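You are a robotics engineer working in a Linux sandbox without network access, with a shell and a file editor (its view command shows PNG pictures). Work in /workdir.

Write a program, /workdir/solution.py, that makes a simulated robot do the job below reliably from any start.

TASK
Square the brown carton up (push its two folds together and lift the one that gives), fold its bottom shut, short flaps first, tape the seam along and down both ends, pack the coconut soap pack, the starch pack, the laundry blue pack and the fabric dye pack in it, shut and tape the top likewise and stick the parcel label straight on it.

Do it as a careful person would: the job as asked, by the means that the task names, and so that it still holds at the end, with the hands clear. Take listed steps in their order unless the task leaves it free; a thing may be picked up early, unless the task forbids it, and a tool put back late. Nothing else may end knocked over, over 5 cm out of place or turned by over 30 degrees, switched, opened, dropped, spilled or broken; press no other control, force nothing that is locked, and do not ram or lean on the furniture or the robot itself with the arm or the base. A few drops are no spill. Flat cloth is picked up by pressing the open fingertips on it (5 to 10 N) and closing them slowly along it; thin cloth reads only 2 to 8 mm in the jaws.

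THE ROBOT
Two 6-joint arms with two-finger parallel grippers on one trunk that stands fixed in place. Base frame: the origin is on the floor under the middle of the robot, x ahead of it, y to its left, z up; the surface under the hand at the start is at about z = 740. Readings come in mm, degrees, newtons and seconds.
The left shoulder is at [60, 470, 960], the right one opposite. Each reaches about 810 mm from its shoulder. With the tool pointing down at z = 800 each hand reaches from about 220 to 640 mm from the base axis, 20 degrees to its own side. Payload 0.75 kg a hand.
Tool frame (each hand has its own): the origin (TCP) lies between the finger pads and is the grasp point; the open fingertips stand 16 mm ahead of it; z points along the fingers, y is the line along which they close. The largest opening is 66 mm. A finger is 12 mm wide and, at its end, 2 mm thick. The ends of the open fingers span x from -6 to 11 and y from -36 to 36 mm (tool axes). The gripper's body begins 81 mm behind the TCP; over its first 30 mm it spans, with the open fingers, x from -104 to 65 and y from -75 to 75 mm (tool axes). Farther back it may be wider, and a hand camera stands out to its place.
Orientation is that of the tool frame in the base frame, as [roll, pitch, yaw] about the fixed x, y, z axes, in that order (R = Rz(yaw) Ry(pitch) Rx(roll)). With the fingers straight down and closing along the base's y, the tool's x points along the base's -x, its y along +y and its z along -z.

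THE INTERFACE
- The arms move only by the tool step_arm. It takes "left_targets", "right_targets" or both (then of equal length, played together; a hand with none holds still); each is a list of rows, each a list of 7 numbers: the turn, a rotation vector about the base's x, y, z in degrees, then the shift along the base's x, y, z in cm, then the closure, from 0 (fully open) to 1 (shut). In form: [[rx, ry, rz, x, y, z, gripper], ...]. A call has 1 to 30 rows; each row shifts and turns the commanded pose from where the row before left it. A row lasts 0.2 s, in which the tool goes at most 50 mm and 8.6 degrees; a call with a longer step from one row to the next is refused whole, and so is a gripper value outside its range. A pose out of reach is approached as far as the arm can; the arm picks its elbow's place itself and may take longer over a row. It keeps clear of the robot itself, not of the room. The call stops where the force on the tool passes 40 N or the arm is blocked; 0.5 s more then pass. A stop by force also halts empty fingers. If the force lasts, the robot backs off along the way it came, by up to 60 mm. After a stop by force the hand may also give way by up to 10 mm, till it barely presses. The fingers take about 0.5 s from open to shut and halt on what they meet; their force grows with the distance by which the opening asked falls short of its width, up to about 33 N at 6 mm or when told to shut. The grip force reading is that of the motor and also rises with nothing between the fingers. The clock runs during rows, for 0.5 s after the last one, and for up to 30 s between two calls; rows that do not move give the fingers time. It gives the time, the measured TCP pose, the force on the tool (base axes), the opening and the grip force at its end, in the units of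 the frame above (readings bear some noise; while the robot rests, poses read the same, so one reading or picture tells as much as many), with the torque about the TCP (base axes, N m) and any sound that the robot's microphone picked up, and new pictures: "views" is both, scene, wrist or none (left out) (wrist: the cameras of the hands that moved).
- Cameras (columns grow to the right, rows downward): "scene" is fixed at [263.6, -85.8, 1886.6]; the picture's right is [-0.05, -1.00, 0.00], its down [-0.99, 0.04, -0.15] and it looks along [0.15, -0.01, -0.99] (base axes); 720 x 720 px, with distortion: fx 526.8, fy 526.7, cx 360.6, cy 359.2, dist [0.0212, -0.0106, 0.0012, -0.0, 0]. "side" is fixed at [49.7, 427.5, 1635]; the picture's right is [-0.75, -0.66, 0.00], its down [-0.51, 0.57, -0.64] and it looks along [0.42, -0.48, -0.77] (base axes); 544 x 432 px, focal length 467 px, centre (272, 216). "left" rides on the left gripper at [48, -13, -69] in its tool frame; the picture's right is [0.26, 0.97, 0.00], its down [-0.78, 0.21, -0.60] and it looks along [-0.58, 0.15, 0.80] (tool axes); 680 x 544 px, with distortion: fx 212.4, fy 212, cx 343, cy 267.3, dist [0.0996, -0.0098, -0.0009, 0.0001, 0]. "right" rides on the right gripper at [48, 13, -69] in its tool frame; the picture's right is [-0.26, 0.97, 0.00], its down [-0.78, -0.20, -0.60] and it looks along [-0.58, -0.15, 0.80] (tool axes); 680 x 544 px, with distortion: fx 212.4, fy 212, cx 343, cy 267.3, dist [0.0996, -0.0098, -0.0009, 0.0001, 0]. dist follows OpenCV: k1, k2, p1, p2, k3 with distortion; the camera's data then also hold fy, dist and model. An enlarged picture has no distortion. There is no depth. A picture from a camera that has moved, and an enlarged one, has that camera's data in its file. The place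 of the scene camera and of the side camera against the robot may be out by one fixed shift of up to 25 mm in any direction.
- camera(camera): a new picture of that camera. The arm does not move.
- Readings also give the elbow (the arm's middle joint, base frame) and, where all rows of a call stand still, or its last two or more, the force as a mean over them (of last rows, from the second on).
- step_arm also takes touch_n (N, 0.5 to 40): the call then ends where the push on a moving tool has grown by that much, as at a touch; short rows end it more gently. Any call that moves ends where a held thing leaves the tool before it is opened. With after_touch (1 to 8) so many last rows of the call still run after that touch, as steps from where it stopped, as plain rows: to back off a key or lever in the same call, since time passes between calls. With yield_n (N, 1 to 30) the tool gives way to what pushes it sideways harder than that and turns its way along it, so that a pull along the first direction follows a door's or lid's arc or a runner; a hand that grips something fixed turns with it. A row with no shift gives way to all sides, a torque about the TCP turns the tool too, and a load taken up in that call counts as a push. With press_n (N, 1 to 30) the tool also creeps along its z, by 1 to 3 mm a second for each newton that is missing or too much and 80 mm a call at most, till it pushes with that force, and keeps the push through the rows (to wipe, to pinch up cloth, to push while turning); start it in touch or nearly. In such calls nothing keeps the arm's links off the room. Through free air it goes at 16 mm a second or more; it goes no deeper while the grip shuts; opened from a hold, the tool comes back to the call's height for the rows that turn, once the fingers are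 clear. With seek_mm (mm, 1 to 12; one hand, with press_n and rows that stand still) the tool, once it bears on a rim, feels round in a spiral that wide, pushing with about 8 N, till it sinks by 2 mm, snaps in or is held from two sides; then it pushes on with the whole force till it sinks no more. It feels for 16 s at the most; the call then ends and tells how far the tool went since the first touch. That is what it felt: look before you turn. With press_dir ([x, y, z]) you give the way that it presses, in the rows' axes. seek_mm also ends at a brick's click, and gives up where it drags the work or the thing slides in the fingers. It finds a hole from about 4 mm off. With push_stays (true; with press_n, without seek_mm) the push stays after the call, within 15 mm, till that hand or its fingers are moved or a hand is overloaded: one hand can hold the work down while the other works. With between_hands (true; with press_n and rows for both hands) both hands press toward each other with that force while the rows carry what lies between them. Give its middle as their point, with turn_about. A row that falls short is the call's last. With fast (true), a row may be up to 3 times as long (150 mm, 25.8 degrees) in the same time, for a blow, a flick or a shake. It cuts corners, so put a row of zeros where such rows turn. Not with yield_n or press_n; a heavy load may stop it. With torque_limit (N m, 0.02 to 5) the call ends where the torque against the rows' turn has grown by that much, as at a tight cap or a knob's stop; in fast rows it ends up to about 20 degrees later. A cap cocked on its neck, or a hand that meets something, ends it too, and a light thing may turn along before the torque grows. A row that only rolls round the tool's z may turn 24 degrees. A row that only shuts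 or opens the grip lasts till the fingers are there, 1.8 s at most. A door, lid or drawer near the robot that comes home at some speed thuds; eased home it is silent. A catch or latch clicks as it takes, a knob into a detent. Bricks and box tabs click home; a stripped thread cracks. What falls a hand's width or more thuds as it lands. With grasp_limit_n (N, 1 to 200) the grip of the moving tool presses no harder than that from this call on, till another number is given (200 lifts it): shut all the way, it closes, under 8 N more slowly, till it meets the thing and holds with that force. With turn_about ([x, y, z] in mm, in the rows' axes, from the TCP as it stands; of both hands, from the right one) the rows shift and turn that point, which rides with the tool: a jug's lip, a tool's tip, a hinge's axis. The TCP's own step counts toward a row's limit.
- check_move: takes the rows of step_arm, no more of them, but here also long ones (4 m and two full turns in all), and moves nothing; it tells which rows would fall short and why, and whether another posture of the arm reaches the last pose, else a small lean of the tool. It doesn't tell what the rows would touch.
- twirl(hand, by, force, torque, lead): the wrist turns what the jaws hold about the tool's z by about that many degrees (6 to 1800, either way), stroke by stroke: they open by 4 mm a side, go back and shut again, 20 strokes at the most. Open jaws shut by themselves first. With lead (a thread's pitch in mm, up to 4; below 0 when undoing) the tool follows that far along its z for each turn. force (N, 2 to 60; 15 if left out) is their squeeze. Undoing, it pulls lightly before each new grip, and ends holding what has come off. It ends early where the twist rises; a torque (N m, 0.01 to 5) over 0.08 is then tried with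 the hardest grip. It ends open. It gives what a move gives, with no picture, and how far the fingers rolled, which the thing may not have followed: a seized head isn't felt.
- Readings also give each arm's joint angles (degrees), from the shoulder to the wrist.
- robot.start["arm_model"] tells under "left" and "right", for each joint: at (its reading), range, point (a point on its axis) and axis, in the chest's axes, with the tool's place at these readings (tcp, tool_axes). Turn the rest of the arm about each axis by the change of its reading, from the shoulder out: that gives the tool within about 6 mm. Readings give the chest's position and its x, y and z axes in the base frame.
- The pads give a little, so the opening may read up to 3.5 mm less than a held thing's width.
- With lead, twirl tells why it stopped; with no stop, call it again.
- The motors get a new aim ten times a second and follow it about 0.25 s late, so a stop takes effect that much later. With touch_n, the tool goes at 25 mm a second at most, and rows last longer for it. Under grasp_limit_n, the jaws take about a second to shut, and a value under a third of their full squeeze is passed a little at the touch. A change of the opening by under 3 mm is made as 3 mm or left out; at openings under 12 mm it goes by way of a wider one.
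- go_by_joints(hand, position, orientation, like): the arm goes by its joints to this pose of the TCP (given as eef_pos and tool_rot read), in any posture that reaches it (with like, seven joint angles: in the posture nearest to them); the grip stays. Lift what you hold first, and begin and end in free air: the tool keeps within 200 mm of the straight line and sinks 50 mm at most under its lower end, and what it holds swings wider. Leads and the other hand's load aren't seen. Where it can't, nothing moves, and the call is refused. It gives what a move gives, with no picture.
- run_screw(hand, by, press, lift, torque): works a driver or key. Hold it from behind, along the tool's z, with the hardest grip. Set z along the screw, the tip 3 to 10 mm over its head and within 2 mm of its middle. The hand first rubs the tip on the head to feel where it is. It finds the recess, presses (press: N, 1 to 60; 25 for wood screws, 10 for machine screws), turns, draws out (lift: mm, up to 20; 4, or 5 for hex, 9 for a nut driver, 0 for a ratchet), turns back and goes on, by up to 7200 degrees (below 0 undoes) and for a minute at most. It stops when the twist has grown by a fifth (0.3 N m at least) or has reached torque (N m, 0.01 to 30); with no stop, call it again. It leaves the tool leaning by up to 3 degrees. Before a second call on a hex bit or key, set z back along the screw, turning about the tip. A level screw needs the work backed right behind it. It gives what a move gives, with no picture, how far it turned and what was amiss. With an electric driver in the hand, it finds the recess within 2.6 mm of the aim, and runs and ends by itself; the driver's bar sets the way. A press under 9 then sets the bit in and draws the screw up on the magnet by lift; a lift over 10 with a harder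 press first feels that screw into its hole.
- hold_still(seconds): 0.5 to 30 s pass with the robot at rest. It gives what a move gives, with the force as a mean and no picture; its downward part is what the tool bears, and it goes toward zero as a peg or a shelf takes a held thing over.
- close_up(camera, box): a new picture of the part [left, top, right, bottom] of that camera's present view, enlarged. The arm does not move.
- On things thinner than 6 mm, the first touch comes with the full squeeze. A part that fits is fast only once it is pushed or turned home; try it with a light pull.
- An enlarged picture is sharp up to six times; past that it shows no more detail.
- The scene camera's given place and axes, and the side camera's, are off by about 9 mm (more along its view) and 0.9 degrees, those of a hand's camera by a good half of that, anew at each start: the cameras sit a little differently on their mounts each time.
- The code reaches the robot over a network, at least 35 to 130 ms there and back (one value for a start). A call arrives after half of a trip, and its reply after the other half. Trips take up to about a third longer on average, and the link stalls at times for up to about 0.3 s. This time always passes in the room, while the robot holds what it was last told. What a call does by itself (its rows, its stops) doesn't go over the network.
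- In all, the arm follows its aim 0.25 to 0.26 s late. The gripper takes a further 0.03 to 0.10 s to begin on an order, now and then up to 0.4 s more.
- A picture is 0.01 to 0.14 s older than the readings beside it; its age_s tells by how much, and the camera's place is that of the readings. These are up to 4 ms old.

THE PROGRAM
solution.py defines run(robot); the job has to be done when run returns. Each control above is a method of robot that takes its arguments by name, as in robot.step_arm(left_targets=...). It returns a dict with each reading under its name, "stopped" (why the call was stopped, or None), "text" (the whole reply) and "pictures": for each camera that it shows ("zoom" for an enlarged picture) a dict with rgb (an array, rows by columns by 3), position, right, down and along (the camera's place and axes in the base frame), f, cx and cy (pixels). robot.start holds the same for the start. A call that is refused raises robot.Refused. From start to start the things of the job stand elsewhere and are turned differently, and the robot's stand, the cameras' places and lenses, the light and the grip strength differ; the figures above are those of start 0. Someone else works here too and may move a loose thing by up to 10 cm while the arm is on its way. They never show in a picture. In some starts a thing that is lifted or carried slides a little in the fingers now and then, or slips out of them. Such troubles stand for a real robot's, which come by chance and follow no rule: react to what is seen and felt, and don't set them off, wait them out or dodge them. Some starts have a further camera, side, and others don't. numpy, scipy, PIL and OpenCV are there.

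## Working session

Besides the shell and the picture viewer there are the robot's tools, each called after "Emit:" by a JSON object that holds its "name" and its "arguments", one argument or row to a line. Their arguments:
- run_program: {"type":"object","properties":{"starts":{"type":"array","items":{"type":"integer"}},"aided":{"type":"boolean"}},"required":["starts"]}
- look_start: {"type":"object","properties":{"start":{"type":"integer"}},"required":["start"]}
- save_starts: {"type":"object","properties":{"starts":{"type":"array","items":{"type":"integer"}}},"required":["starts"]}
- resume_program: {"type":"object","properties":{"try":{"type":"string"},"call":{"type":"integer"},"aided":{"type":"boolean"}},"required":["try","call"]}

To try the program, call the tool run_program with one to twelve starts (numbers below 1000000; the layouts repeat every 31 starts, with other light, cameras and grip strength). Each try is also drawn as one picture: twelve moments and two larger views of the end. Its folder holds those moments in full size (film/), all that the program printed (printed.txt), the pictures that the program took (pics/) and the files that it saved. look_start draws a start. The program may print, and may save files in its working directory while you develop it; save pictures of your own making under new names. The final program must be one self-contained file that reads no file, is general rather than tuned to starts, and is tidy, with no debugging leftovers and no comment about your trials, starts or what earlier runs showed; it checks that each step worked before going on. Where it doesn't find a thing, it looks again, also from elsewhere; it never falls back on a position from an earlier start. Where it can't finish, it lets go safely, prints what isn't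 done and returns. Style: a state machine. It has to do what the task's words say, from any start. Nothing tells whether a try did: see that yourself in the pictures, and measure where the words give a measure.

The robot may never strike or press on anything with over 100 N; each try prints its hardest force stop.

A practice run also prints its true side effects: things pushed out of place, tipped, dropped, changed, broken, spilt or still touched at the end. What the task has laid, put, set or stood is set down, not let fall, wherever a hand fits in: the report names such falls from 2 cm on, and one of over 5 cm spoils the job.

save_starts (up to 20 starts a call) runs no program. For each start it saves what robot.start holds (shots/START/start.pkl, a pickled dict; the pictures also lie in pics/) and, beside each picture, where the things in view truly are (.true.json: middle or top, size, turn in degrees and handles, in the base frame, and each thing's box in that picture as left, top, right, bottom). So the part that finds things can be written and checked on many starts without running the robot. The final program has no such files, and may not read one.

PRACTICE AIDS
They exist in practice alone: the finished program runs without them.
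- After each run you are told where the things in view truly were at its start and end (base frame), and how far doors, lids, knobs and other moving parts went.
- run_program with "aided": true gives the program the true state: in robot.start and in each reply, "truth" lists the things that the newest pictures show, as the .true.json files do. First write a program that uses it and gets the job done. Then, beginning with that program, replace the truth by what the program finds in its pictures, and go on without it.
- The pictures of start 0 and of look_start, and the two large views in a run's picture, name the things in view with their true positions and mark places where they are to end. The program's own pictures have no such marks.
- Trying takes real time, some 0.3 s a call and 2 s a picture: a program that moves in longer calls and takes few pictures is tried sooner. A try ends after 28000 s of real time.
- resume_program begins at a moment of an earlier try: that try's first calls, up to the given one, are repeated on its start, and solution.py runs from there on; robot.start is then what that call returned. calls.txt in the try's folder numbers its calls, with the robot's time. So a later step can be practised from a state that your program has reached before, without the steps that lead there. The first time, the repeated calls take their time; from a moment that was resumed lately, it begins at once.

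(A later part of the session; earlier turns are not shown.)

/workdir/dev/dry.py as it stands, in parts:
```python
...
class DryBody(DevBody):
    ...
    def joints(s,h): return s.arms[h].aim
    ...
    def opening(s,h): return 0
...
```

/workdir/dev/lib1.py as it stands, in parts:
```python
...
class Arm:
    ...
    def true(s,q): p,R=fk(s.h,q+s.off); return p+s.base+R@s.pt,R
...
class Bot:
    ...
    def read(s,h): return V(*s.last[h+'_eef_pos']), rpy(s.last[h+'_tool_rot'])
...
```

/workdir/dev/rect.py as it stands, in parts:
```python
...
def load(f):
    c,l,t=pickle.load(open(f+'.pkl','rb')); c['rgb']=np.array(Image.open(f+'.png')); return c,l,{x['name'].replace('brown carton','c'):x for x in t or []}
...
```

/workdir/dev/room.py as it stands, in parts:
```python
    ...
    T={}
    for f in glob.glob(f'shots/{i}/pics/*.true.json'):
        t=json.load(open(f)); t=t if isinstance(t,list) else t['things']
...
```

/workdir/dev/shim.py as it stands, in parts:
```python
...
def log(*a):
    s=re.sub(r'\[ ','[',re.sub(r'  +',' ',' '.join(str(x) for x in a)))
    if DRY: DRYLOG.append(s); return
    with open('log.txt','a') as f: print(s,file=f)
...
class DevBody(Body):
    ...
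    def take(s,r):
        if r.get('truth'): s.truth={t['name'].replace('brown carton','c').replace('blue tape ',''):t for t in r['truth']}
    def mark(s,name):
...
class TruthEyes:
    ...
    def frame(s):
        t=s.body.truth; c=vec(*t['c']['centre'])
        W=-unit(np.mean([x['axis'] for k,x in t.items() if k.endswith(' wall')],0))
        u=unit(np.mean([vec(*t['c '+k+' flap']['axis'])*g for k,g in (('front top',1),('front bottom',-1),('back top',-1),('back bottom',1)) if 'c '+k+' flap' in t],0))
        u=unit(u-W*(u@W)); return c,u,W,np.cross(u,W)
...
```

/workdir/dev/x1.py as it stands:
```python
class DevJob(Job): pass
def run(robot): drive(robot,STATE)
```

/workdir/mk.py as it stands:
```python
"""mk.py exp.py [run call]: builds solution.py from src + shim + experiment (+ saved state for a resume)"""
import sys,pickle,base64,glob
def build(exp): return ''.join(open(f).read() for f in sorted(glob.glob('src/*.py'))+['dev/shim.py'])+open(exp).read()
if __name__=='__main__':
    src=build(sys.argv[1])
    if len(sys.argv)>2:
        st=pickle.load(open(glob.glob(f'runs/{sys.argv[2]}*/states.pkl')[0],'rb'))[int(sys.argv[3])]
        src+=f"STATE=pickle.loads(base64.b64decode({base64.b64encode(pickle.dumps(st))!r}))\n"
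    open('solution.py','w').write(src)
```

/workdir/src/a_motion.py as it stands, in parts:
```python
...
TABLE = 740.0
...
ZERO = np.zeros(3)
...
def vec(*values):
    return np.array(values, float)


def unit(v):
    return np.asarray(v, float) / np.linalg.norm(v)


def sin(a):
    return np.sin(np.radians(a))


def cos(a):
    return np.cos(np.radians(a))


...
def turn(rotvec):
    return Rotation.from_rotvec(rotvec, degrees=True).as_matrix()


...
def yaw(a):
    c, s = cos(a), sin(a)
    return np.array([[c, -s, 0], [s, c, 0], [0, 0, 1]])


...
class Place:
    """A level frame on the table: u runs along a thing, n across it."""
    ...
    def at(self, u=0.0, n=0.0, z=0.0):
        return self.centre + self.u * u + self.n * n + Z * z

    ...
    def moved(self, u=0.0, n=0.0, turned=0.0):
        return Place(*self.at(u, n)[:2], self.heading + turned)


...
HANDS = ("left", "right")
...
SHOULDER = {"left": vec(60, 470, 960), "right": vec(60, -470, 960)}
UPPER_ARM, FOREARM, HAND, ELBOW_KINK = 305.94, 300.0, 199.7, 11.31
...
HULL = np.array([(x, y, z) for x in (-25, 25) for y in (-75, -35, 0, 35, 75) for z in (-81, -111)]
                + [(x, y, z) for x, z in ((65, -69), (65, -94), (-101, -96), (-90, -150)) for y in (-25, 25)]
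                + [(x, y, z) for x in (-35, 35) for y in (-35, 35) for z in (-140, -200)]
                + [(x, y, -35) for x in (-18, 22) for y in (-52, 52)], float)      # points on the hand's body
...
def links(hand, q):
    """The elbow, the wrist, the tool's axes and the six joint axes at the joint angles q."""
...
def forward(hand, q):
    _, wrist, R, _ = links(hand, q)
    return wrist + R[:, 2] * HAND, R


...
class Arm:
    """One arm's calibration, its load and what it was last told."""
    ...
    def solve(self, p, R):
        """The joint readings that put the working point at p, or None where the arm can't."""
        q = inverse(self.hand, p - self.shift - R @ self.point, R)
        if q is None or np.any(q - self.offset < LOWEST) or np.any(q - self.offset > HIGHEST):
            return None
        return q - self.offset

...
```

View /workdir/v/a.png

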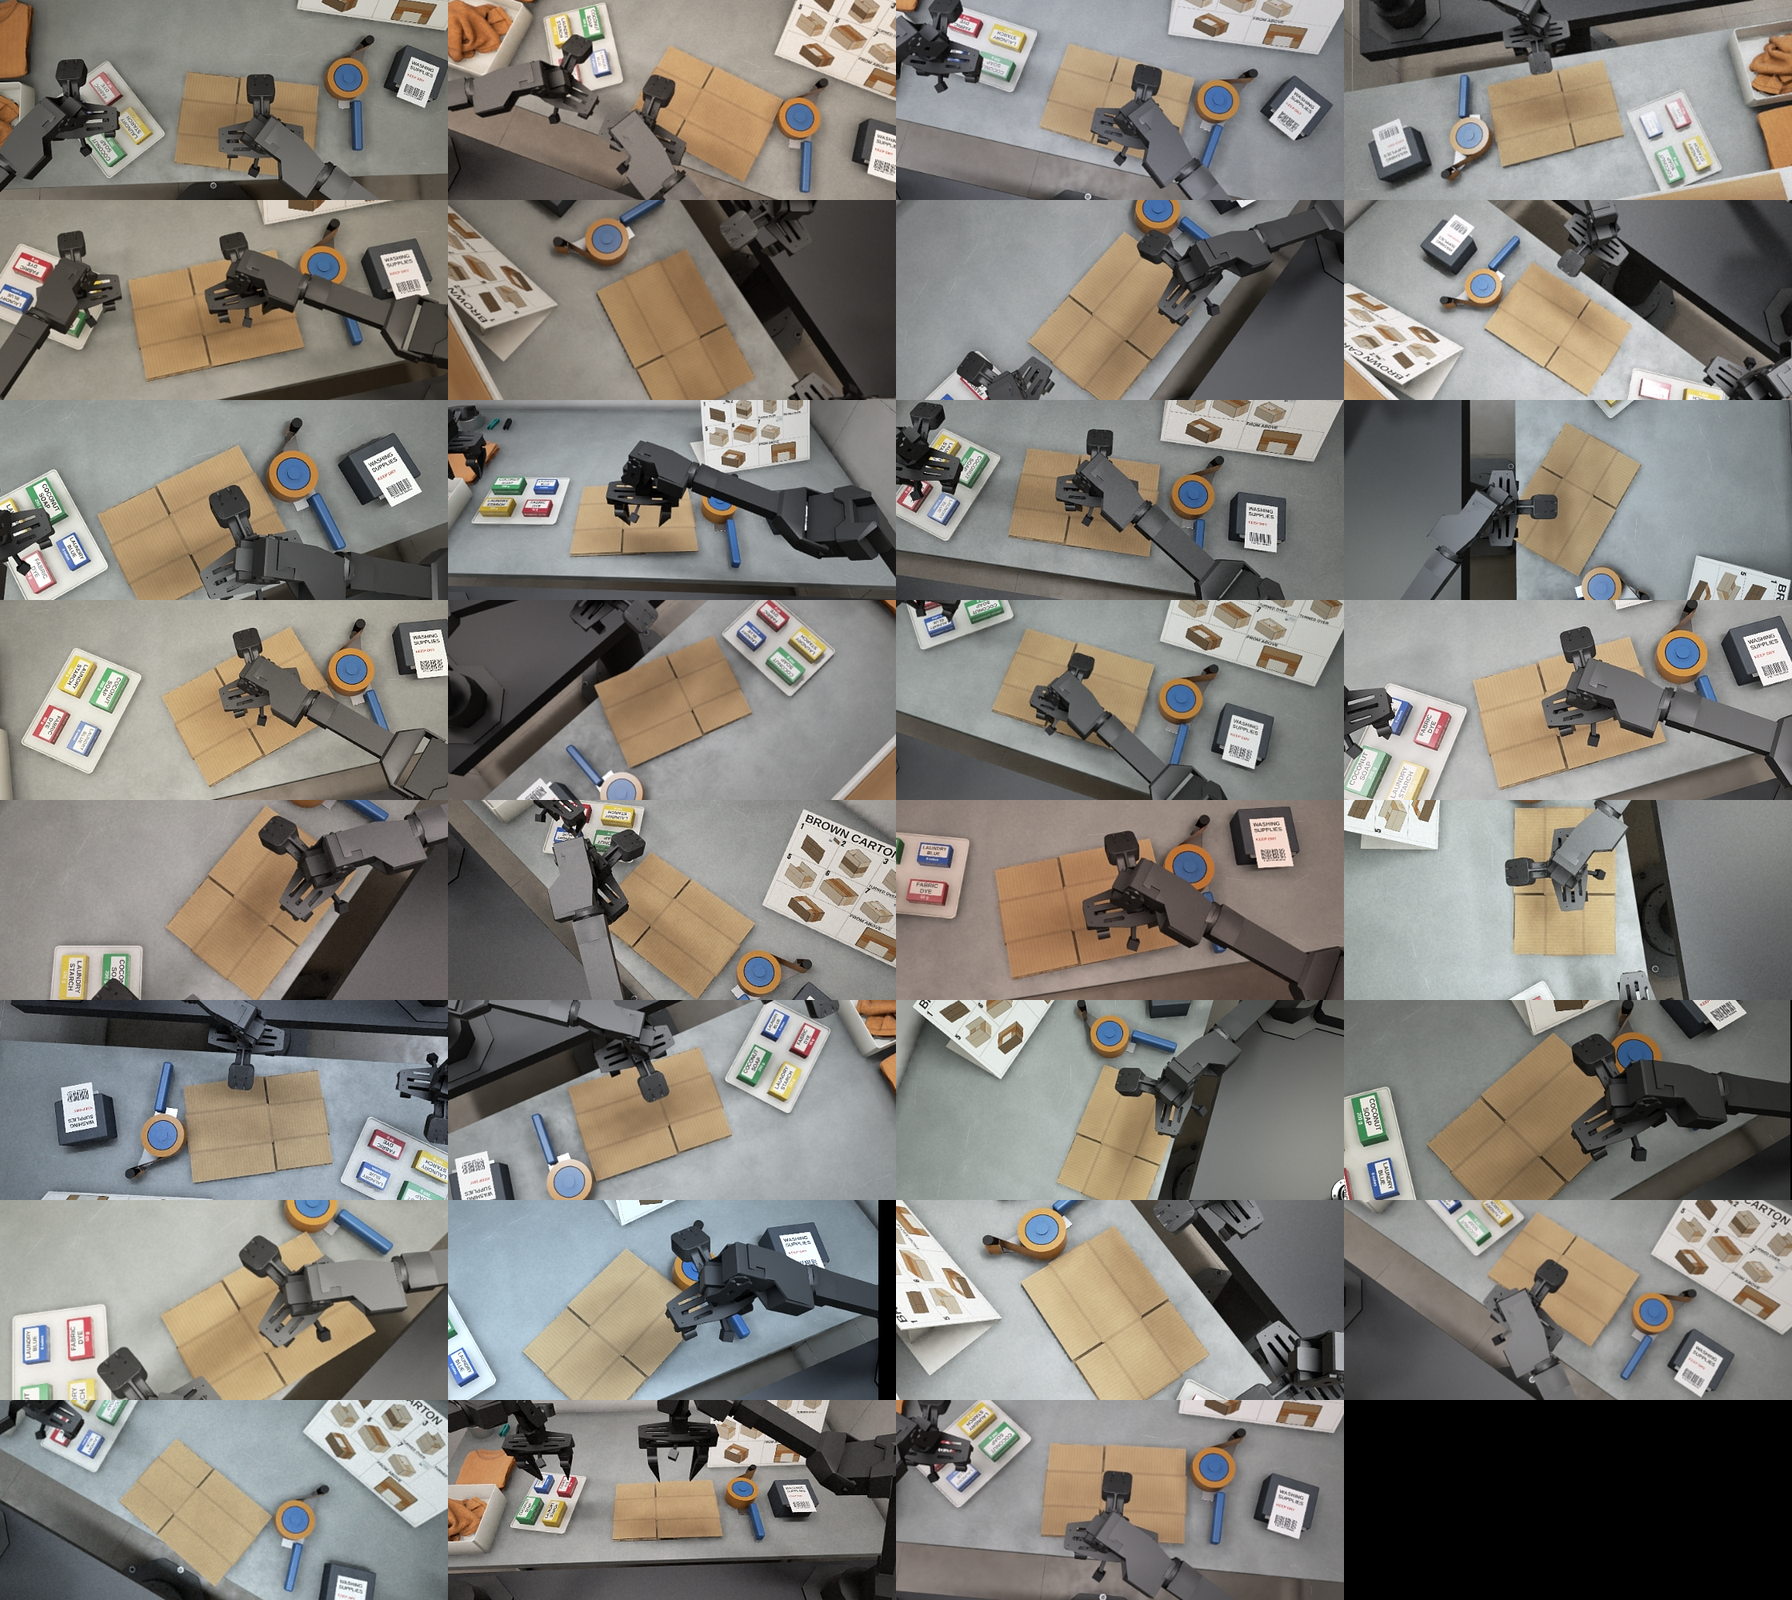

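```bash
cd /workdir; cat dev/rect.py | head -30; grep -n "def load" -A8 dev/*.py | head -20; cat dev/e5.py | head -30; python3 - <<'E'
import pickle,glob,numpy as np
for f in ['runs/010_start15/p018_l5s.pkl','runs/010_start15/p017_l5.pkl']:
    d=pickle.load(open(f,'rb')); print(type(d),len(d)); print({k:(v if k!='rgb' else v.shape) for k,v in d[0].items()})
print(sorted(glob.glob('runs/008_start0/*'))[:8])
E
```

```text
import sys,pickle; sys.path.insert(0,'dev')
from lib0 import *
def load(f):
    c,l,t=pickle.load(open(f+'.pkl','rb')); c['rgb']=np.array(Image.open(f+'.png')); return c,l,{x['name'].replace('brown carton','c'):x for x in t or []}
def rectify(c,O,ex,ey,xs,ys):
    a,b=np.meshgrid(xs,ys); uv=project(c,O+a.reshape(-1,1)*ex+b.reshape(-1,1)*ey).reshape(*a.shape,2).astype('f4')
    return cv2.remap(c['rgb'],uv[...,0],uv[...,1],cv2.INTER_LINEAR)
if __name__=='__main__':
  for run in ('008_start0','008_start4','008_start15'):
    c,l,t=load(f'runs/{run}/zoom'); C=V(*t['c']['centre']); C[2]=752; u=Rz(t['c']['yaw'])@X; w=np.cross(Z,u)
    xs=np.arange(-170,320,.25); ys=np.arange(190,-190,-.25); o=rectify(c,C,u,w,xs,ys).astype(float)
    m=(o[...,0]-o[...,2])/(o.sum(2)+30)>.09
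    m=cv2.morphologyEx(m.astype('u1'),cv2.MORPH_OPEN,np.ones((5,5))); n,lab=cv2.connectedComponents(m); m=lab==lab[760,1200]
    ys_,xs_=np.nonzero(m); r=cv2.minAreaRect(np.c_[xs[xs_],ys[ys_]].astype('f4')); print(r)
    a=(r[2]+45)%90-45; u2=Rz(a)@u; w2=np.cross(Z,u2); O=C+u*r[0][0]+w*r[0][1]
    xs=np.arange(-200,200,.25); ys=np.arange(140,-140,-.25); o=rectify(c,O,u2,w2,xs,ys); Image.fromarray(o).save(f'v/r{run}.png'); o=o.astype(float)
    m=(o[...,0]-o[...,2])/(o.sum(2)+30)>.09; m&=o.sum(2)>.6*np.median(o.sum(2)[m])
    for y in (90,0,-90):
        k=m[np.abs(ys-y)<15].mean(0)>.5; print('  y',y,xs[1:][k[1:]!=k[:-1]])
    for x in (-110,70):
        k=m[:,np.abs(xs-x)<30].mean(1)>.5; print('  x',x,ys[1:][k[1:]!=k[:-1]])
dev/rect.py:3:def load(f):
dev/rect.py-4-    c,l,t=pickle.load(open(f+'.pkl','rb')); c['rgb']=np.array(Image.open(f+'.png')); return c,l,{x['name'].replace('brown carton','c'):x for x in t or []}
dev/rect.py-5-def rectify(c,O,ex,ey,xs,ys):
dev/rect.py-6-    a,b=np.meshgrid(xs,ys); uv=project(c,O+a.reshape(-1,1)*ex+b.reshape(-1,1)*ey).reshape(*a.shape,2).astype('f4')
dev/rect.py-7-    return cv2.remap(c['rgb'],uv[...,0],uv[...,1],cv2.INTER_LINEAR)
dev/rect.py-8-if __name__=='__main__':
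dev/rect.py-9-  for run in ('008_start0','008_start4','008_start15'):
dev/rect.py-10-    c,l,t=load(f'runs/{run}/zoom'); C=V(*t['c']['centre']); C[2]=752; u=Rz(t['c']['yaw'])@X; w=np.cross(Z,u)
dev/rect.py-11-    xs=np.arange(-170,320,.25); ys=np.arange(190,-190,-.25); o=rectify(c,C,u,w,xs,ys).astype(float)
CAMX={'left':V(48,-13,-69),'right':V(48,13,-69)}
def run(robot):
    b=Bot(robot); rng=np.random.default_rng(2); D=[]
    c=b.truth['c']; C=V(*c['centre']); u=Rz(c['yaw'])@X; M=C+u*75
    park={'left':V(350,450,1080),'right':V(350,-450,1080)}
    for h in SH:
        b.last=robot.go_by_joints(hand=h,position=list(park[h]),orientation=[180,0,180]); b.cmd[h]=(park[h],DOWN); b.say([h]); log({k:v for k,v in b.last.items() if not k.startswith(('left_','right_','chest')) and k not in('text','truth')})
    def rec():
        D.append({h:(b.cmd[h],b.pose(h),b.q(h),b.force(h),V(*b.last[h+'_wrist_torque'])) for h in SH}|{'t':b.last['t']})
    rec(); sc=b.pic('scene','scene'); b.pic('scene','zoom',boxat(sc,M,130))
    for h in SH:
        for k in range(16):
            while True:
                s=-SG[h]; p=M+V(rng.uniform(-130,130),s*rng.uniform(-100,250),rng.uniform(170,330))
                R=rot(V(*rng.normal(size=2),0),rng.uniform(0,75))@Rz(rng.uniform(-120,120))@DOWN
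                c=[q for q in iks(h,p,R) if margin(q)>10 and abs(q[3])<110]
                d=R.T@unit(M-p-R@CAMX[h])
                if c and d@unit([-.3,0,.95])>.9 and (p-R[:,2]*200)[2]>950: break
            b.goj(**{h:(p,R,0,c[0])}); rec(); b.pic(h,f'{h}{k:02d}')
        b.goj(**{h:(park[h],DOWN,0,V(0,0,90,0,90,0))}); rec()
    pickle.dump(D,open('D.pkl','wb'))
<class 'tuple'> 3
{'position': array([ 777.6, -690.4, 1628.6]), 'right': array([0.8454, 0.5341, 0.    ]), 'down': array([ 0.4334, -0.686 , -0.5844]), 'along': array([-0.3122,  0.4941, -0.8114]), 'f': 1640.1, 'cx': 683.1, 'cy': -176.5, 'age_s': 0.038}
<class 'tuple'> 3
{'position': array([ 315.2, -486.6,  874.7]), 'right': array([ 0.5125, -0.2445,  0.8232]), 'down': array([-0.6439, -0.7436,  0.1801]), 'along': array([ 0.5681, -0.6223, -0.5385]), 'f': 212.4, 'cx': 343.0, 'cy': 267.3, 'fy': 212.0, 'dist': array([ 0.0996, -0.0098, -0.0009,  0.0001,  0.    ]), 'model': 'radial', 'age_s': 0.037}
['runs/008_start0/D.pkl', 'runs/008_start0/calls.txt', 'runs/008_start0/film', 'runs/008_start0/film.png', 'runs/008_start0/left00.pkl', 'runs/008_start0/left00.png', 'runs/008_start0/left01.pkl', 'runs/008_start0/left01.png']
```

```bash
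cd /workdir; cat > src/b_vision.py <<'E'


# ------------------------------------------------------------------ pictures

Colour = namedtuple("Colour", "more less plain full")
Colour.__doc__ = "The channels a colour has more and less of, and how much so a bare background and the colour itself are."
BROWN, BLUE = Colour((0,), (2,), 0.06, 0.2), Colour((2,), (0,), 0.03, 0.15)
GREEN, YELLOW, RED = Colour((1,), (0, 2), 0.015, 0.08), Colour((0, 1), (2,), 0.03, 0.15), Colour((0,), (1, 2), 0.03, 0.15)
WHITE = Colour((0, 1, 2), (), 0.5, 0.9)
CORNERS = np.array([(a, b, c) for a in (0, 1) for b in (0, 1) for c in (0, 1)], float)
Edges = namedtuple("Edges", "view ends share target normal scale tried")
Edges.__doc__ = "Points of an outline (each between two vertices of a model) and where a picture shows them."
Fit = namedtuple("Fit", "values support edges")


def cuboid(corner, a, b, c):
    return corner + CORNERS @ np.array([a, b, c])


def cylinder(centre, axes_, radius, half):
    a = np.arange(0, 360, 15)
    rim = centre + radius * (np.outer(cos(a), axes_[:, 0]) + np.outer(sin(a), axes_[:, 1]))
    return np.concatenate([rim + axes_[:, 2] * half, rim - axes_[:, 2] * half])


def sample(image, pixels):
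    """The image's values at an array (rows by columns by 2) of pixel positions; zero outside it."""
    return cv2.remap(image, pixels.astype(np.float32), None, cv2.INTER_LINEAR)


class View:
    """A picture, the place of its camera and which of its pixels the arms leave free."""

    def __init__(self, camera, picture, position, axes_):
        self.camera, self.position, self.axes = camera, position, axes_
        self.rgb = cv2.GaussianBlur(picture["rgb"].astype(np.float32), (0, 0), 0.7)
        self.focal, self.centre = vec(picture["f"], picture.get("fy", picture["f"])), vec(picture["cx"], picture["cy"])
        self.distortion = picture.get("dist", np.zeros(5))
        self.free = np.pad(np.ones(np.subtract(self.rgb.shape[:2], 4), np.float32), 2)
        self.grey, self.maps = vec(150, 150, 150), {}

    def rays(self, points):
        """The points on the plane one unit ahead of the camera, and their depths."""
        c = (points - self.position) @ self.axes
        return c[..., :2] / np.maximum(c[..., 2:], 1.0), c[..., 2]

    def project(self, points):
        xy = self.rays(points)[0]
        xy = xy * np.minimum(1, 2.4 / (np.linalg.norm(xy, axis=-1, keepdims=True) + 1e-9))
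        k1, k2, p1, p2, k3 = self.distortion
        x, y = xy[..., 0], xy[..., 1]
        r = x * x + y * y
        radial = 1 + r * (k1 + r * (k2 + r * k3))
        bent = (x * radial + 2 * p1 * x * y + p2 * (r + 2 * x * x), y * radial + p1 * (r + 2 * y * y) + 2 * p2 * x * y)
        return np.stack(bent, -1) * self.focal + self.centre - 0.5

    def hide(self, vertices):
        """Marks the pixels behind a convex body as not free."""
        points = (vertices[:, None] + (vertices - vertices[:, None]) * vec(0, 0.25, 0.5)[:, None, None, None]).reshape(-1, 3)
        points = points[self.rays(points)[1] > 4]
        if len(points) > 2:
            cv2.fillConvexPoly(self.free, cv2.convexHull(self.project(points).astype(np.int32)), 0.0)

    def table_grey(self):
        """The commonest colour of the table's plane."""
        grid = np.stack(np.meshgrid(np.arange(290, 640, 8.0), np.arange(-600, 500, 8.0), [TABLE]), -1)[:, :, 0]
        pixels = self.project(grid)
        colours = sample(self.rgb, pixels)[sample(self.free, pixels) > 0.99] + 8
        chroma = np.log(colours / colours.mean(1, keepdims=True))
        for _ in range(3):
            off = np.linalg.norm(chroma - np.median(chroma, 0), axis=1)
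            colours, chroma = colours[off <= np.percentile(off, 70)], chroma[off <= np.percentile(off, 70)]
        return np.median(colours, 0) - 8

    def map(self, colour):
        """How much of the colour each pixel has, and that as a share of the pixel's brightness."""
        if colour not in self.maps:
            rgb = self.rgb / self.grey.astype(np.float32)
            more = rgb[..., colour.more].min(2)
            if colour.less:
                less = rgb[..., colour.less].max(2)
                self.maps[colour] = more - less, (more - less) / (more + less + 0.15)
            else:
                self.maps[colour] = (more / np.percentile(more, 99.5),) * 2
        return self.maps[colour]

    def evidence(self, colour, points):
        """For a grid of points: 1 where they have the colour, -1 where they lack it, 0 where they aren't seen."""
        pixels = self.project(points)
        share = (sample(self.map(colour)[1], pixels) - colour.plain) / (colour.full - colour.plain)
        return (2 * np.clip(share, 0, 1) - 1) * sample(self.free, pixels) * (self.rays(points)[1] > 10)

    def outline(self, parts, colour, spacing):
        """Points on the joint outline of a model's parts of one colour, as pairs of vertices and shares between them."""
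        vertices = np.concatenate([part for _, part in parts])
        flat, depth = self.rays(vertices)
        hulls, first = [], 0
        for tint, part in parts:
            own = np.arange(first, first + len(part))
            first += len(part)
            if depth[own].min() > 10:
                hulls.append((tint, own[cv2.convexHull(flat[own].astype(np.float32), returnPoints=False)[:, 0]]))
        rows = []
        for index, (tint, hull) in enumerate(hulls):
            for a, b in zip(hull, np.roll(hull, -1)):
                count = int(round(np.linalg.norm(vertices[a] - vertices[b]) / spacing)) if tint == colour else 0
                rows += [(index, a, b, (k + 0.5) / count) for k in range(count)]
        rows = np.array(rows).reshape(-1, 4)
        owner, ends, share = rows[:, 0], rows[:, 1:3].astype(int), rows[:, 3:]
        points, depth = self.rays(between(vertices, ends, share))
        along = flat[ends[:, 1]] - flat[ends[:, 0]]
        out = along[:, ::-1] * [1, -1] / (np.linalg.norm(along, axis=1) * depth + 1e-9)[:, None]
        keep = np.ones(len(rows), bool)
        for index, (tint, hull) in enumerate(hulls):
            sides = flat[np.roll(hull, -1)] - flat[hull]
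            if tint in (colour, None):
                for beyond in (0.7, 4):
                    d = (points + out * beyond)[:, None] - flat[hull]
                    keep &= (owner == index) | (sides[:, 0] * d[..., 1] - sides[:, 1] * d[..., 0] < 0).any(1)
        return ends[keep], share[keep]

    def edges(self, parts, colour, reach, spacing):
        """Looks across a model's outline, up to reach mm each way, for the step from the colour to the background."""
        vertices = np.concatenate([part for _, part in parts])
        ends, share = self.outline(parts, colour, spacing)
        points = between(vertices, ends, share)
        pixels = self.project(points)
        along = self.project(between(vertices, ends, share + 0.01)) - pixels
        normal = along[:, ::-1] * [1, -1] / (np.linalg.norm(along, axis=1, keepdims=True) + 1e-9)
        scale = self.rays(points)[1] / self.focal[0]
        keep = np.zeros(len(points), bool)
        if len(points):
            keep = sample(self.free, np.stack([pixels - normal * 3, pixels + normal * 3])).min(0) > 0.99
        if not keep.any():
            return Edges(self, ends[keep], share[keep], pixels[keep], normal[keep], scale[keep], 0)
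        ends, share, pixels, normal, scale = (a[keep] for a in (ends, share, pixels, normal, scale))
        half = int(3 * np.clip(2 / np.median(scale), 2, 5))
        far = int(3 * min(70, max(2.5, reach / np.median(scale))))
        steps = np.arange(-far - half, far + half + 1) / 3
        lines = pixels[:, None] + steps[:, None] * normal[:, None]
        amount, ratio = (sample(image, lines) for image in self.map(colour))
        slope = np.sign(np.arange(half, -half - 1, -1))[None] / half
        drop = cv2.filter2D(amount, -1, slope)[:, half:-half]
        contrast = (ratio[:, :-2 * half] - ratio[:, 2 * half:]) / (colour.full - colour.plain)
        free = sample(self.free, lines)
        drop *= (contrast > 0.4) & (free[:, :-2 * half] > 0.99) & (free[:, 2 * half:] > 0.99)
        best = (drop * (1 - 0.4 * np.abs(steps[half:-half]) * 3 / far)).argmax(1)
        found = (drop[np.arange(len(best)), best] > 0) & (best > 0) & (best < 2 * far)
        near = np.abs(np.arange(2 * far + 1) - best[:, None]) <= half
        weight = np.maximum(drop - 0.7 * drop[np.arange(len(best)), best][:, None], 0) * near + 1e-9 * near
        target = pixels + normal * (weight @ steps[half:-half] / weight.sum(1))[:, None]
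        return Edges(self, ends[found], share[found], target[found], normal[found], scale[found], len(found))


def between(vertices, ends, share):
    return vertices[ends[:, 0]] * (1 - share) + vertices[ends[:, 1]] * share


def misfit(edges, parts):
    """How far, in mm, a model's outline lies outside the edges that were seen."""
    vertices = np.concatenate([part for _, part in parts])
    return np.concatenate([((e.view.project(between(vertices, e.ends, e.share)) - e.target) * e.normal).sum(1) * e.scale
                           for e in edges])


def fit(views, model, guess, spread, reaches=(24, 14, 8, 5, 4), spacing=6):
    """Fits a model, which gives convex (colour, vertices) parts for some values, to its outline in the views."""
    guess, spread = np.array(guess, float), np.array(spread, float)
    values = guess.copy()
    for reach in reaches:
        parts = model(values)
        edges = [view.edges(parts, colour, reach, spacing) for view in views for colour in {c for c, _ in parts if c}]
        errors = misfit(edges, parts)
        if len(errors) < 12:
            return Fit(values, 0.0, edges)
        slopes = np.stack([misfit(edges, model(values + step)) - errors for step in np.diag(spread * 0.01)], 1) * 100
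        step, trust = np.zeros(len(values)), 1 / (reach / 2.5) ** 2
        for width in np.linspace(reach / 2, reach / 4, 6):
            weighted = slopes.T * trust / (1 + ((errors + slopes @ step) / width) ** 2) ** 2
            step = -np.linalg.solve(weighted @ slopes + np.eye(len(values)), weighted @ errors + (values - guess) / spread)
        values = values + step * spread
    good = np.sum(np.abs(misfit(edges, model(values))) < 3)
    return Fit(values, good / max(sum(e.tried for e in edges), 30), edges)


def search(views, model, near, reach, turns, height, cell=3.0):
    """The place within reach of near, turned by one of turns, where a model's shadow best covers its colours."""
    radius = max(np.linalg.norm((part - near.centre)[:, :2], axis=1).max() for _, part in model(near)) + 80
    half = (np.ceil((np.array(reach) + radius) / cell) * np.ones(2)).astype(int)
    grid = near.at(z=height) + cell * np.stack(np.meshgrid(*[np.arange(-k, k + 1) for k in half], [0], indexing="ij"), -1)[:, :, 0]
    size = int(np.ceil(radius / cell))
    colours = {colour for colour, _ in model(near) if colour}
    evidence = {(view, colour): view.evidence(colour, grid) for view in views for colour in colours}
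    best = -np.inf, near
    for turned in turns:
        parts, score, area = model(near.moved(turned=turned)), 0, 0
        for (view, colour), seen in evidence.items():
            shadow = np.zeros((2 * size + 1,) * 2, np.float32)
            for tint, part in parts:
                rays = part - view.position
                cast = view.position + rays * ((TABLE + height - view.position[2]) / np.minimum(rays[:, 2:], -20))
                cells = ((cast - near.centre)[:, 1::-1] / cell + size) * 8
                if tint == colour:
                    cv2.fillConvexPoly(shadow, cv2.convexHull(cells.astype(np.int32)), 1.0, shift=3)
            ring = cv2.dilate(shadow, np.ones((9, 9))) - shadow
            score = score + cv2.matchTemplate(seen, shadow - ring, cv2.TM_CCORR)
            area += shadow.sum() + ring.sum()
        i, j = np.unravel_index(score.argmax(), score.shape)
        if score[i, j] / area > best[0]:
            best = score[i, j] / area, Place(*grid[i + size, j + size, :2], near.heading + turned)
    return best[1]
E
cat > src/c_eyes.py <<'E'


# ------------------------------------------------------------------ the things

LENGTH, WIDTH, CARD, FLAP = 220.0, 150.0, 3.5, 76.5     # the carton between its creases, its card, a flap
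LONG_WALL, SHORT_WALL = 101.0, 93.0                     # the walls' heights
MIDDLE = {"bottom": 127.0, "top": 52.3}                 # of the walls above the table, with that face up


def carton(origin, frame, skew, upper=(0, 0, 0, 0), lower=0):
    """The carton's walls and flaps; origin is the middle of a long wall's inner face, the frame's z the tube's axis."""
    u, n, w = frame.T
    across = (u * cos(skew) + n * sin(skew)) * WIDTH
    hinges = [origin - u * LENGTH / 2, origin + u * LENGTH / 2, origin + u * LENGTH / 2 + across, origin - u * LENGTH / 2 + across]
    parts = []
    for a, b, height, angle in zip(hinges, hinges[1:] + hinges[:1], (LONG_WALL, SHORT_WALL) * 2, upper):
        along = unit(b - a)
        inward = n * (along @ u) - u * (along @ n)
        parts.append(cuboid(a - w * height / 2, b - a, w * height, -inward * CARD))
        for end, fold in ((w, angle), (-w, lower)):
            reach, normal = end * cos(fold) + inward * sin(fold), end * sin(fold) - inward * cos(fold)
            root = a + along * 2.5 + end * height / 2 - (inward + normal) * CARD / 2
            parts.append(cuboid(root, b - a - along * 5, reach * FLAP, normal * CARD))
    return [(BROWN, part) for part in parts]


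def lying_carton(K, skew, lift=0.0, tilt=ZERO):
    return carton(K.at(z=CARD + lift), turn(tilt) @ np.stack([K.u, Z, K.n], 1), skew)


def standing_carton(K, face, skew, flaps):
    """The flaps' angles go round from the long one on the -n side."""
    origin = K.at(-cos(skew) * WIDTH / 2, -sin(skew) * WIDTH / 2, MIDDLE[face])
    return carton(origin, yaw(K.heading), skew, flaps, 90 if face == "top" else 0)


def arm_parts(arm, q, opening):
    """Convex bodies that cover an arm: its fingers, then its hand and links."""
    elbow, wrist, R, _ = links(arm.hand, q + arm.offset)
    elbow, wrist = elbow + arm.shift, wrist + arm.shift
    tcp = wrist + R[:, 2] * HAND
    rims = [(-10, 15, 6, 20), (-20, 24, 30, -30), (-30, 34, 46, -81)]
    fingers = [tcp + np.array([(x, side * (opening / 2 + y), z) for back, front, thick, z in rims
                               for x in (back, front) for y in (-3, thick)]) @ R.T for side in (1, -1)]
    ball = np.concatenate([np.eye(3), -np.eye(3), (CORNERS - 0.5) * 1.2]) * 58
    return fingers, [tcp + HULL @ R.T * 1.12, np.concatenate([wrist + ball, elbow + ball]),
                     np.concatenate([elbow + ball, SHOULDER[arm.hand] + ball]),
                     np.concatenate([wrist + ball, tcp - R[:, 2] * 130 + ball])]


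def axes_of(picture):
    return Rotation.from_matrix(np.stack([picture["right"], picture["down"], picture["along"]], 1)).as_matrix()


class Eyes:
    """The cameras, their calibration against the arms, and the finding of things."""

    def __init__(self, body):
        self.body = body
        pictures = body.reading["pictures"]
        self.scene = {key: value for key, value in pictures["scene"].items()}
        self.scene_error = np.zeros(6)
        self.lenses, self.greys = {}, {}
        for hand in HANDS:
            R = Rotation.from_euler("xyz", body.reading[hand + "_tool_rot"], degrees=True).as_matrix()
            self.lenses[hand] = R.T @ (pictures[hand]["position"] - body.reading[hand + "_eef_pos"]), R.T @ axes_of(pictures[hand])

    def camera_place(self, camera, q):
        if camera == "scene":
            return self.scene["position"] + self.scene_error[3:], turn(self.scene_error[:3]) @ axes_of(self.scene)
        arm, (position, axes_) = self.body.arms[camera], self.lenses[camera]
        p, R = forward(camera, q + arm.offset)
        return p + arm.shift + R @ (position + arm.mount[3:]), R @ turn(arm.mount[:3]) @ axes_of_lens(axes_)

    def view(self, camera, picture):
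        body = self.body
        q = None if camera == "scene" else body.joints(camera)
        view = View(camera, picture, *self.camera_place(camera, q))
        view.joints = q
        for hand in HANDS:
            fingers, rest = arm_parts(body.arms[hand], body.joints(hand), body.opening(hand))
            for part in fingers + (rest[1:3] if hand == camera else rest):
                view.hide(part)
        if camera not in self.greys:
            self.greys[camera] = view.table_grey()
        view.grey = self.greys[camera]
        return view
E
sed -i 's/ @ axes_of_lens(axes_)/ @ axes_/' src/c_eyes.py
sed -i '/^LENGTH, WIDTH, CARD, FLAP = 220.0, 150.0, 3.5, 76.0/d' src/d_job.py
cat > dev/off.py <<'E'
"""offline helpers"""
import sys; sys.path.insert(0,'.')
import mk; exec(mk.build('dev/x1.py'))
import json,glob,time
class FB(Body):
    def __init__(s,reading): s.reading=reading; s.arms={h:Arm(h) for h in HANDS}
def T(t): return {x['name'].replace('brown carton','c').replace('blue tape ',''):x for x in t or []}
def load(f):
    c,l,t=pickle.load(open(f+'.pkl','rb')); c['rgb']=np.array(Image.open(f+'.png')); return c,l,T(t)
def shot(i):
    S=pickle.load(open(f'shots/{i}/start.pkl','rb')); t={}
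    for f in glob.glob(f'shots/{i}/pics/*.true.json'): t.update(T(json.load(open(f))['things']))
    return S,t
def draw(view,parts=None,edges=(),k=1):
    im=np.clip(view.rgb*(150/view.grey),0,255); im=(im*(.55+.45*view.free[...,None])+(1-view.free[...,None])*[0,0,50]).astype('u1'); im=cv2.resize(im,None,fx=k,fy=k)
    P=lambda q:tuple(int(v) for v in np.clip((q+.5)*k,-9,9999))
    if parts:
        V=np.concatenate([p for _,p in parts])
        for c in {c for c,_ in parts if c}:
            for q in view.project(between(V,*view.outline(parts,c,6))): cv2.circle(im,P(q),1,(255,0,0),-1)
    for e in edges:
        if e.view is view:
            for q in e.target: cv2.circle(im,P(q),1,(0,255,0),-1)
    return im
def sheet(ims,cols,w,f='v/a.png'):
    ims=[cv2.resize(m,(w,w*m.shape[0]//m.shape[1]),interpolation=cv2.INTER_AREA) for m in ims]; h=max(m.shape[0] for m in ims)
    o=np.zeros((h*-(-len(ims)//cols),w*cols,3),'u1')
    for i,m in enumerate(ims): o[i//cols*h:i//cols*h+len(m),i%cols*w:i%cols*w+w]=m
    Image.fromarray(o).save(f)
E
cat > dev/t.py <<'E'
exec(open('dev/off.py').read())
ims=[]
for i in range(31):
    S,t=shot(i); b=FB(S); E=Eyes(b); t0=time.time(); V={c:E.view(c,S['pictures'][c]) for c in ('scene','left','right')}; t1=time.time()
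    K=search([V['scene']],lambda K:lying_carton(K,2),Place(450,40,-90),(130,220),range(-48,49,4),10,4); t2=time.time()
    m=lambda x:lying_carton(Place(*x[:3]),2)
    f=fit([V['scene']],m,[*K.centre[:2],K.heading],[30,30,10]); t3=time.time()
    print(i,(f.values-[*t['c']['centre'][:2],t['c']['yaw']]).round(),round(f.support,2),end=' | ')
    if i in(0,9,18): ims+=[draw(V['scene'],m(f.values),f.edges)[100:676],draw(V['left']),draw(V['right'])]; print([V[c].grey.round() for c in V])
print(t1-t0,t2-t1,t3-t2); sheet(ims,3,600)
E
python3 dev/t.py
```

```text
0 [-2. 13. -0.] 1.0 | [array([136., 136., 129.], dtype=float32), array([162., 162., 154.], dtype=float32), array([152., 150., 139.], dtype=float32)]
1 [ 7. -6.  1.] 0.67 | 2 [-14.  15.  -1.] 1.0 | 3 [ -4. -15.   0.] 0.82 | 4 [-14.   1.   0.] 1.0 | 5 [  9. -17.  -0.] 0.8 | 6 [  7. -23.   0.] 0.95 | 7 [5. 2. 0.] 1.0 | 8 [-8.  5. -1.] 1.0 | 9 [-19. -13.   0.] 0.97 | [array([158., 164., 166.], dtype=float32), array([174., 169., 165.], dtype=float32), array([136., 140., 140.], dtype=float32)]
10 [ 4. 21. -1.] 1.0 | 11 [-20.   5.   1.] 0.77 | 12 [-14.  15.   0.] 1.0 | 13 [ 4. 23. -1.] 0.73 | 14 [10. 10. -0.] 1.0 | 15 [-12.  25.   0.] 0.91 | 16 [-25. -14.  -1.] 1.0 | 17 [-11.   4.   0.] 1.0 | 18 [-15.  23.  -0.] 1.0 | [array([147., 133., 125.], dtype=float32), array([171., 172., 172.], dtype=float32), array([155., 156., 149.], dtype=float32)]
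19 [13. -0. -1.] 1.0 | 20 [19. -5.  1.] 0.67 | 21 [ -5. -24.  -1.] 0.98 | 22 [13.  9.  0.] 0.99 | 23 [-11.   0.   1.] 1.0 | 24 [-21.  24.  -1.] 0.86 | 25 [ 7. 30.  1.] 0.81 | 26 [ 5. 27. -0.] 0.99 | 27 [15. -1. -0.] 1.0 | 28 [-24.  13.  -1.] 0.98 | 29 [ 1. -9.  0.] 0.53 | 30 [ 8. -7.  0.] 0.84 | 0.02306985855102539 0.07257556915283203 0.03562521934509277
```

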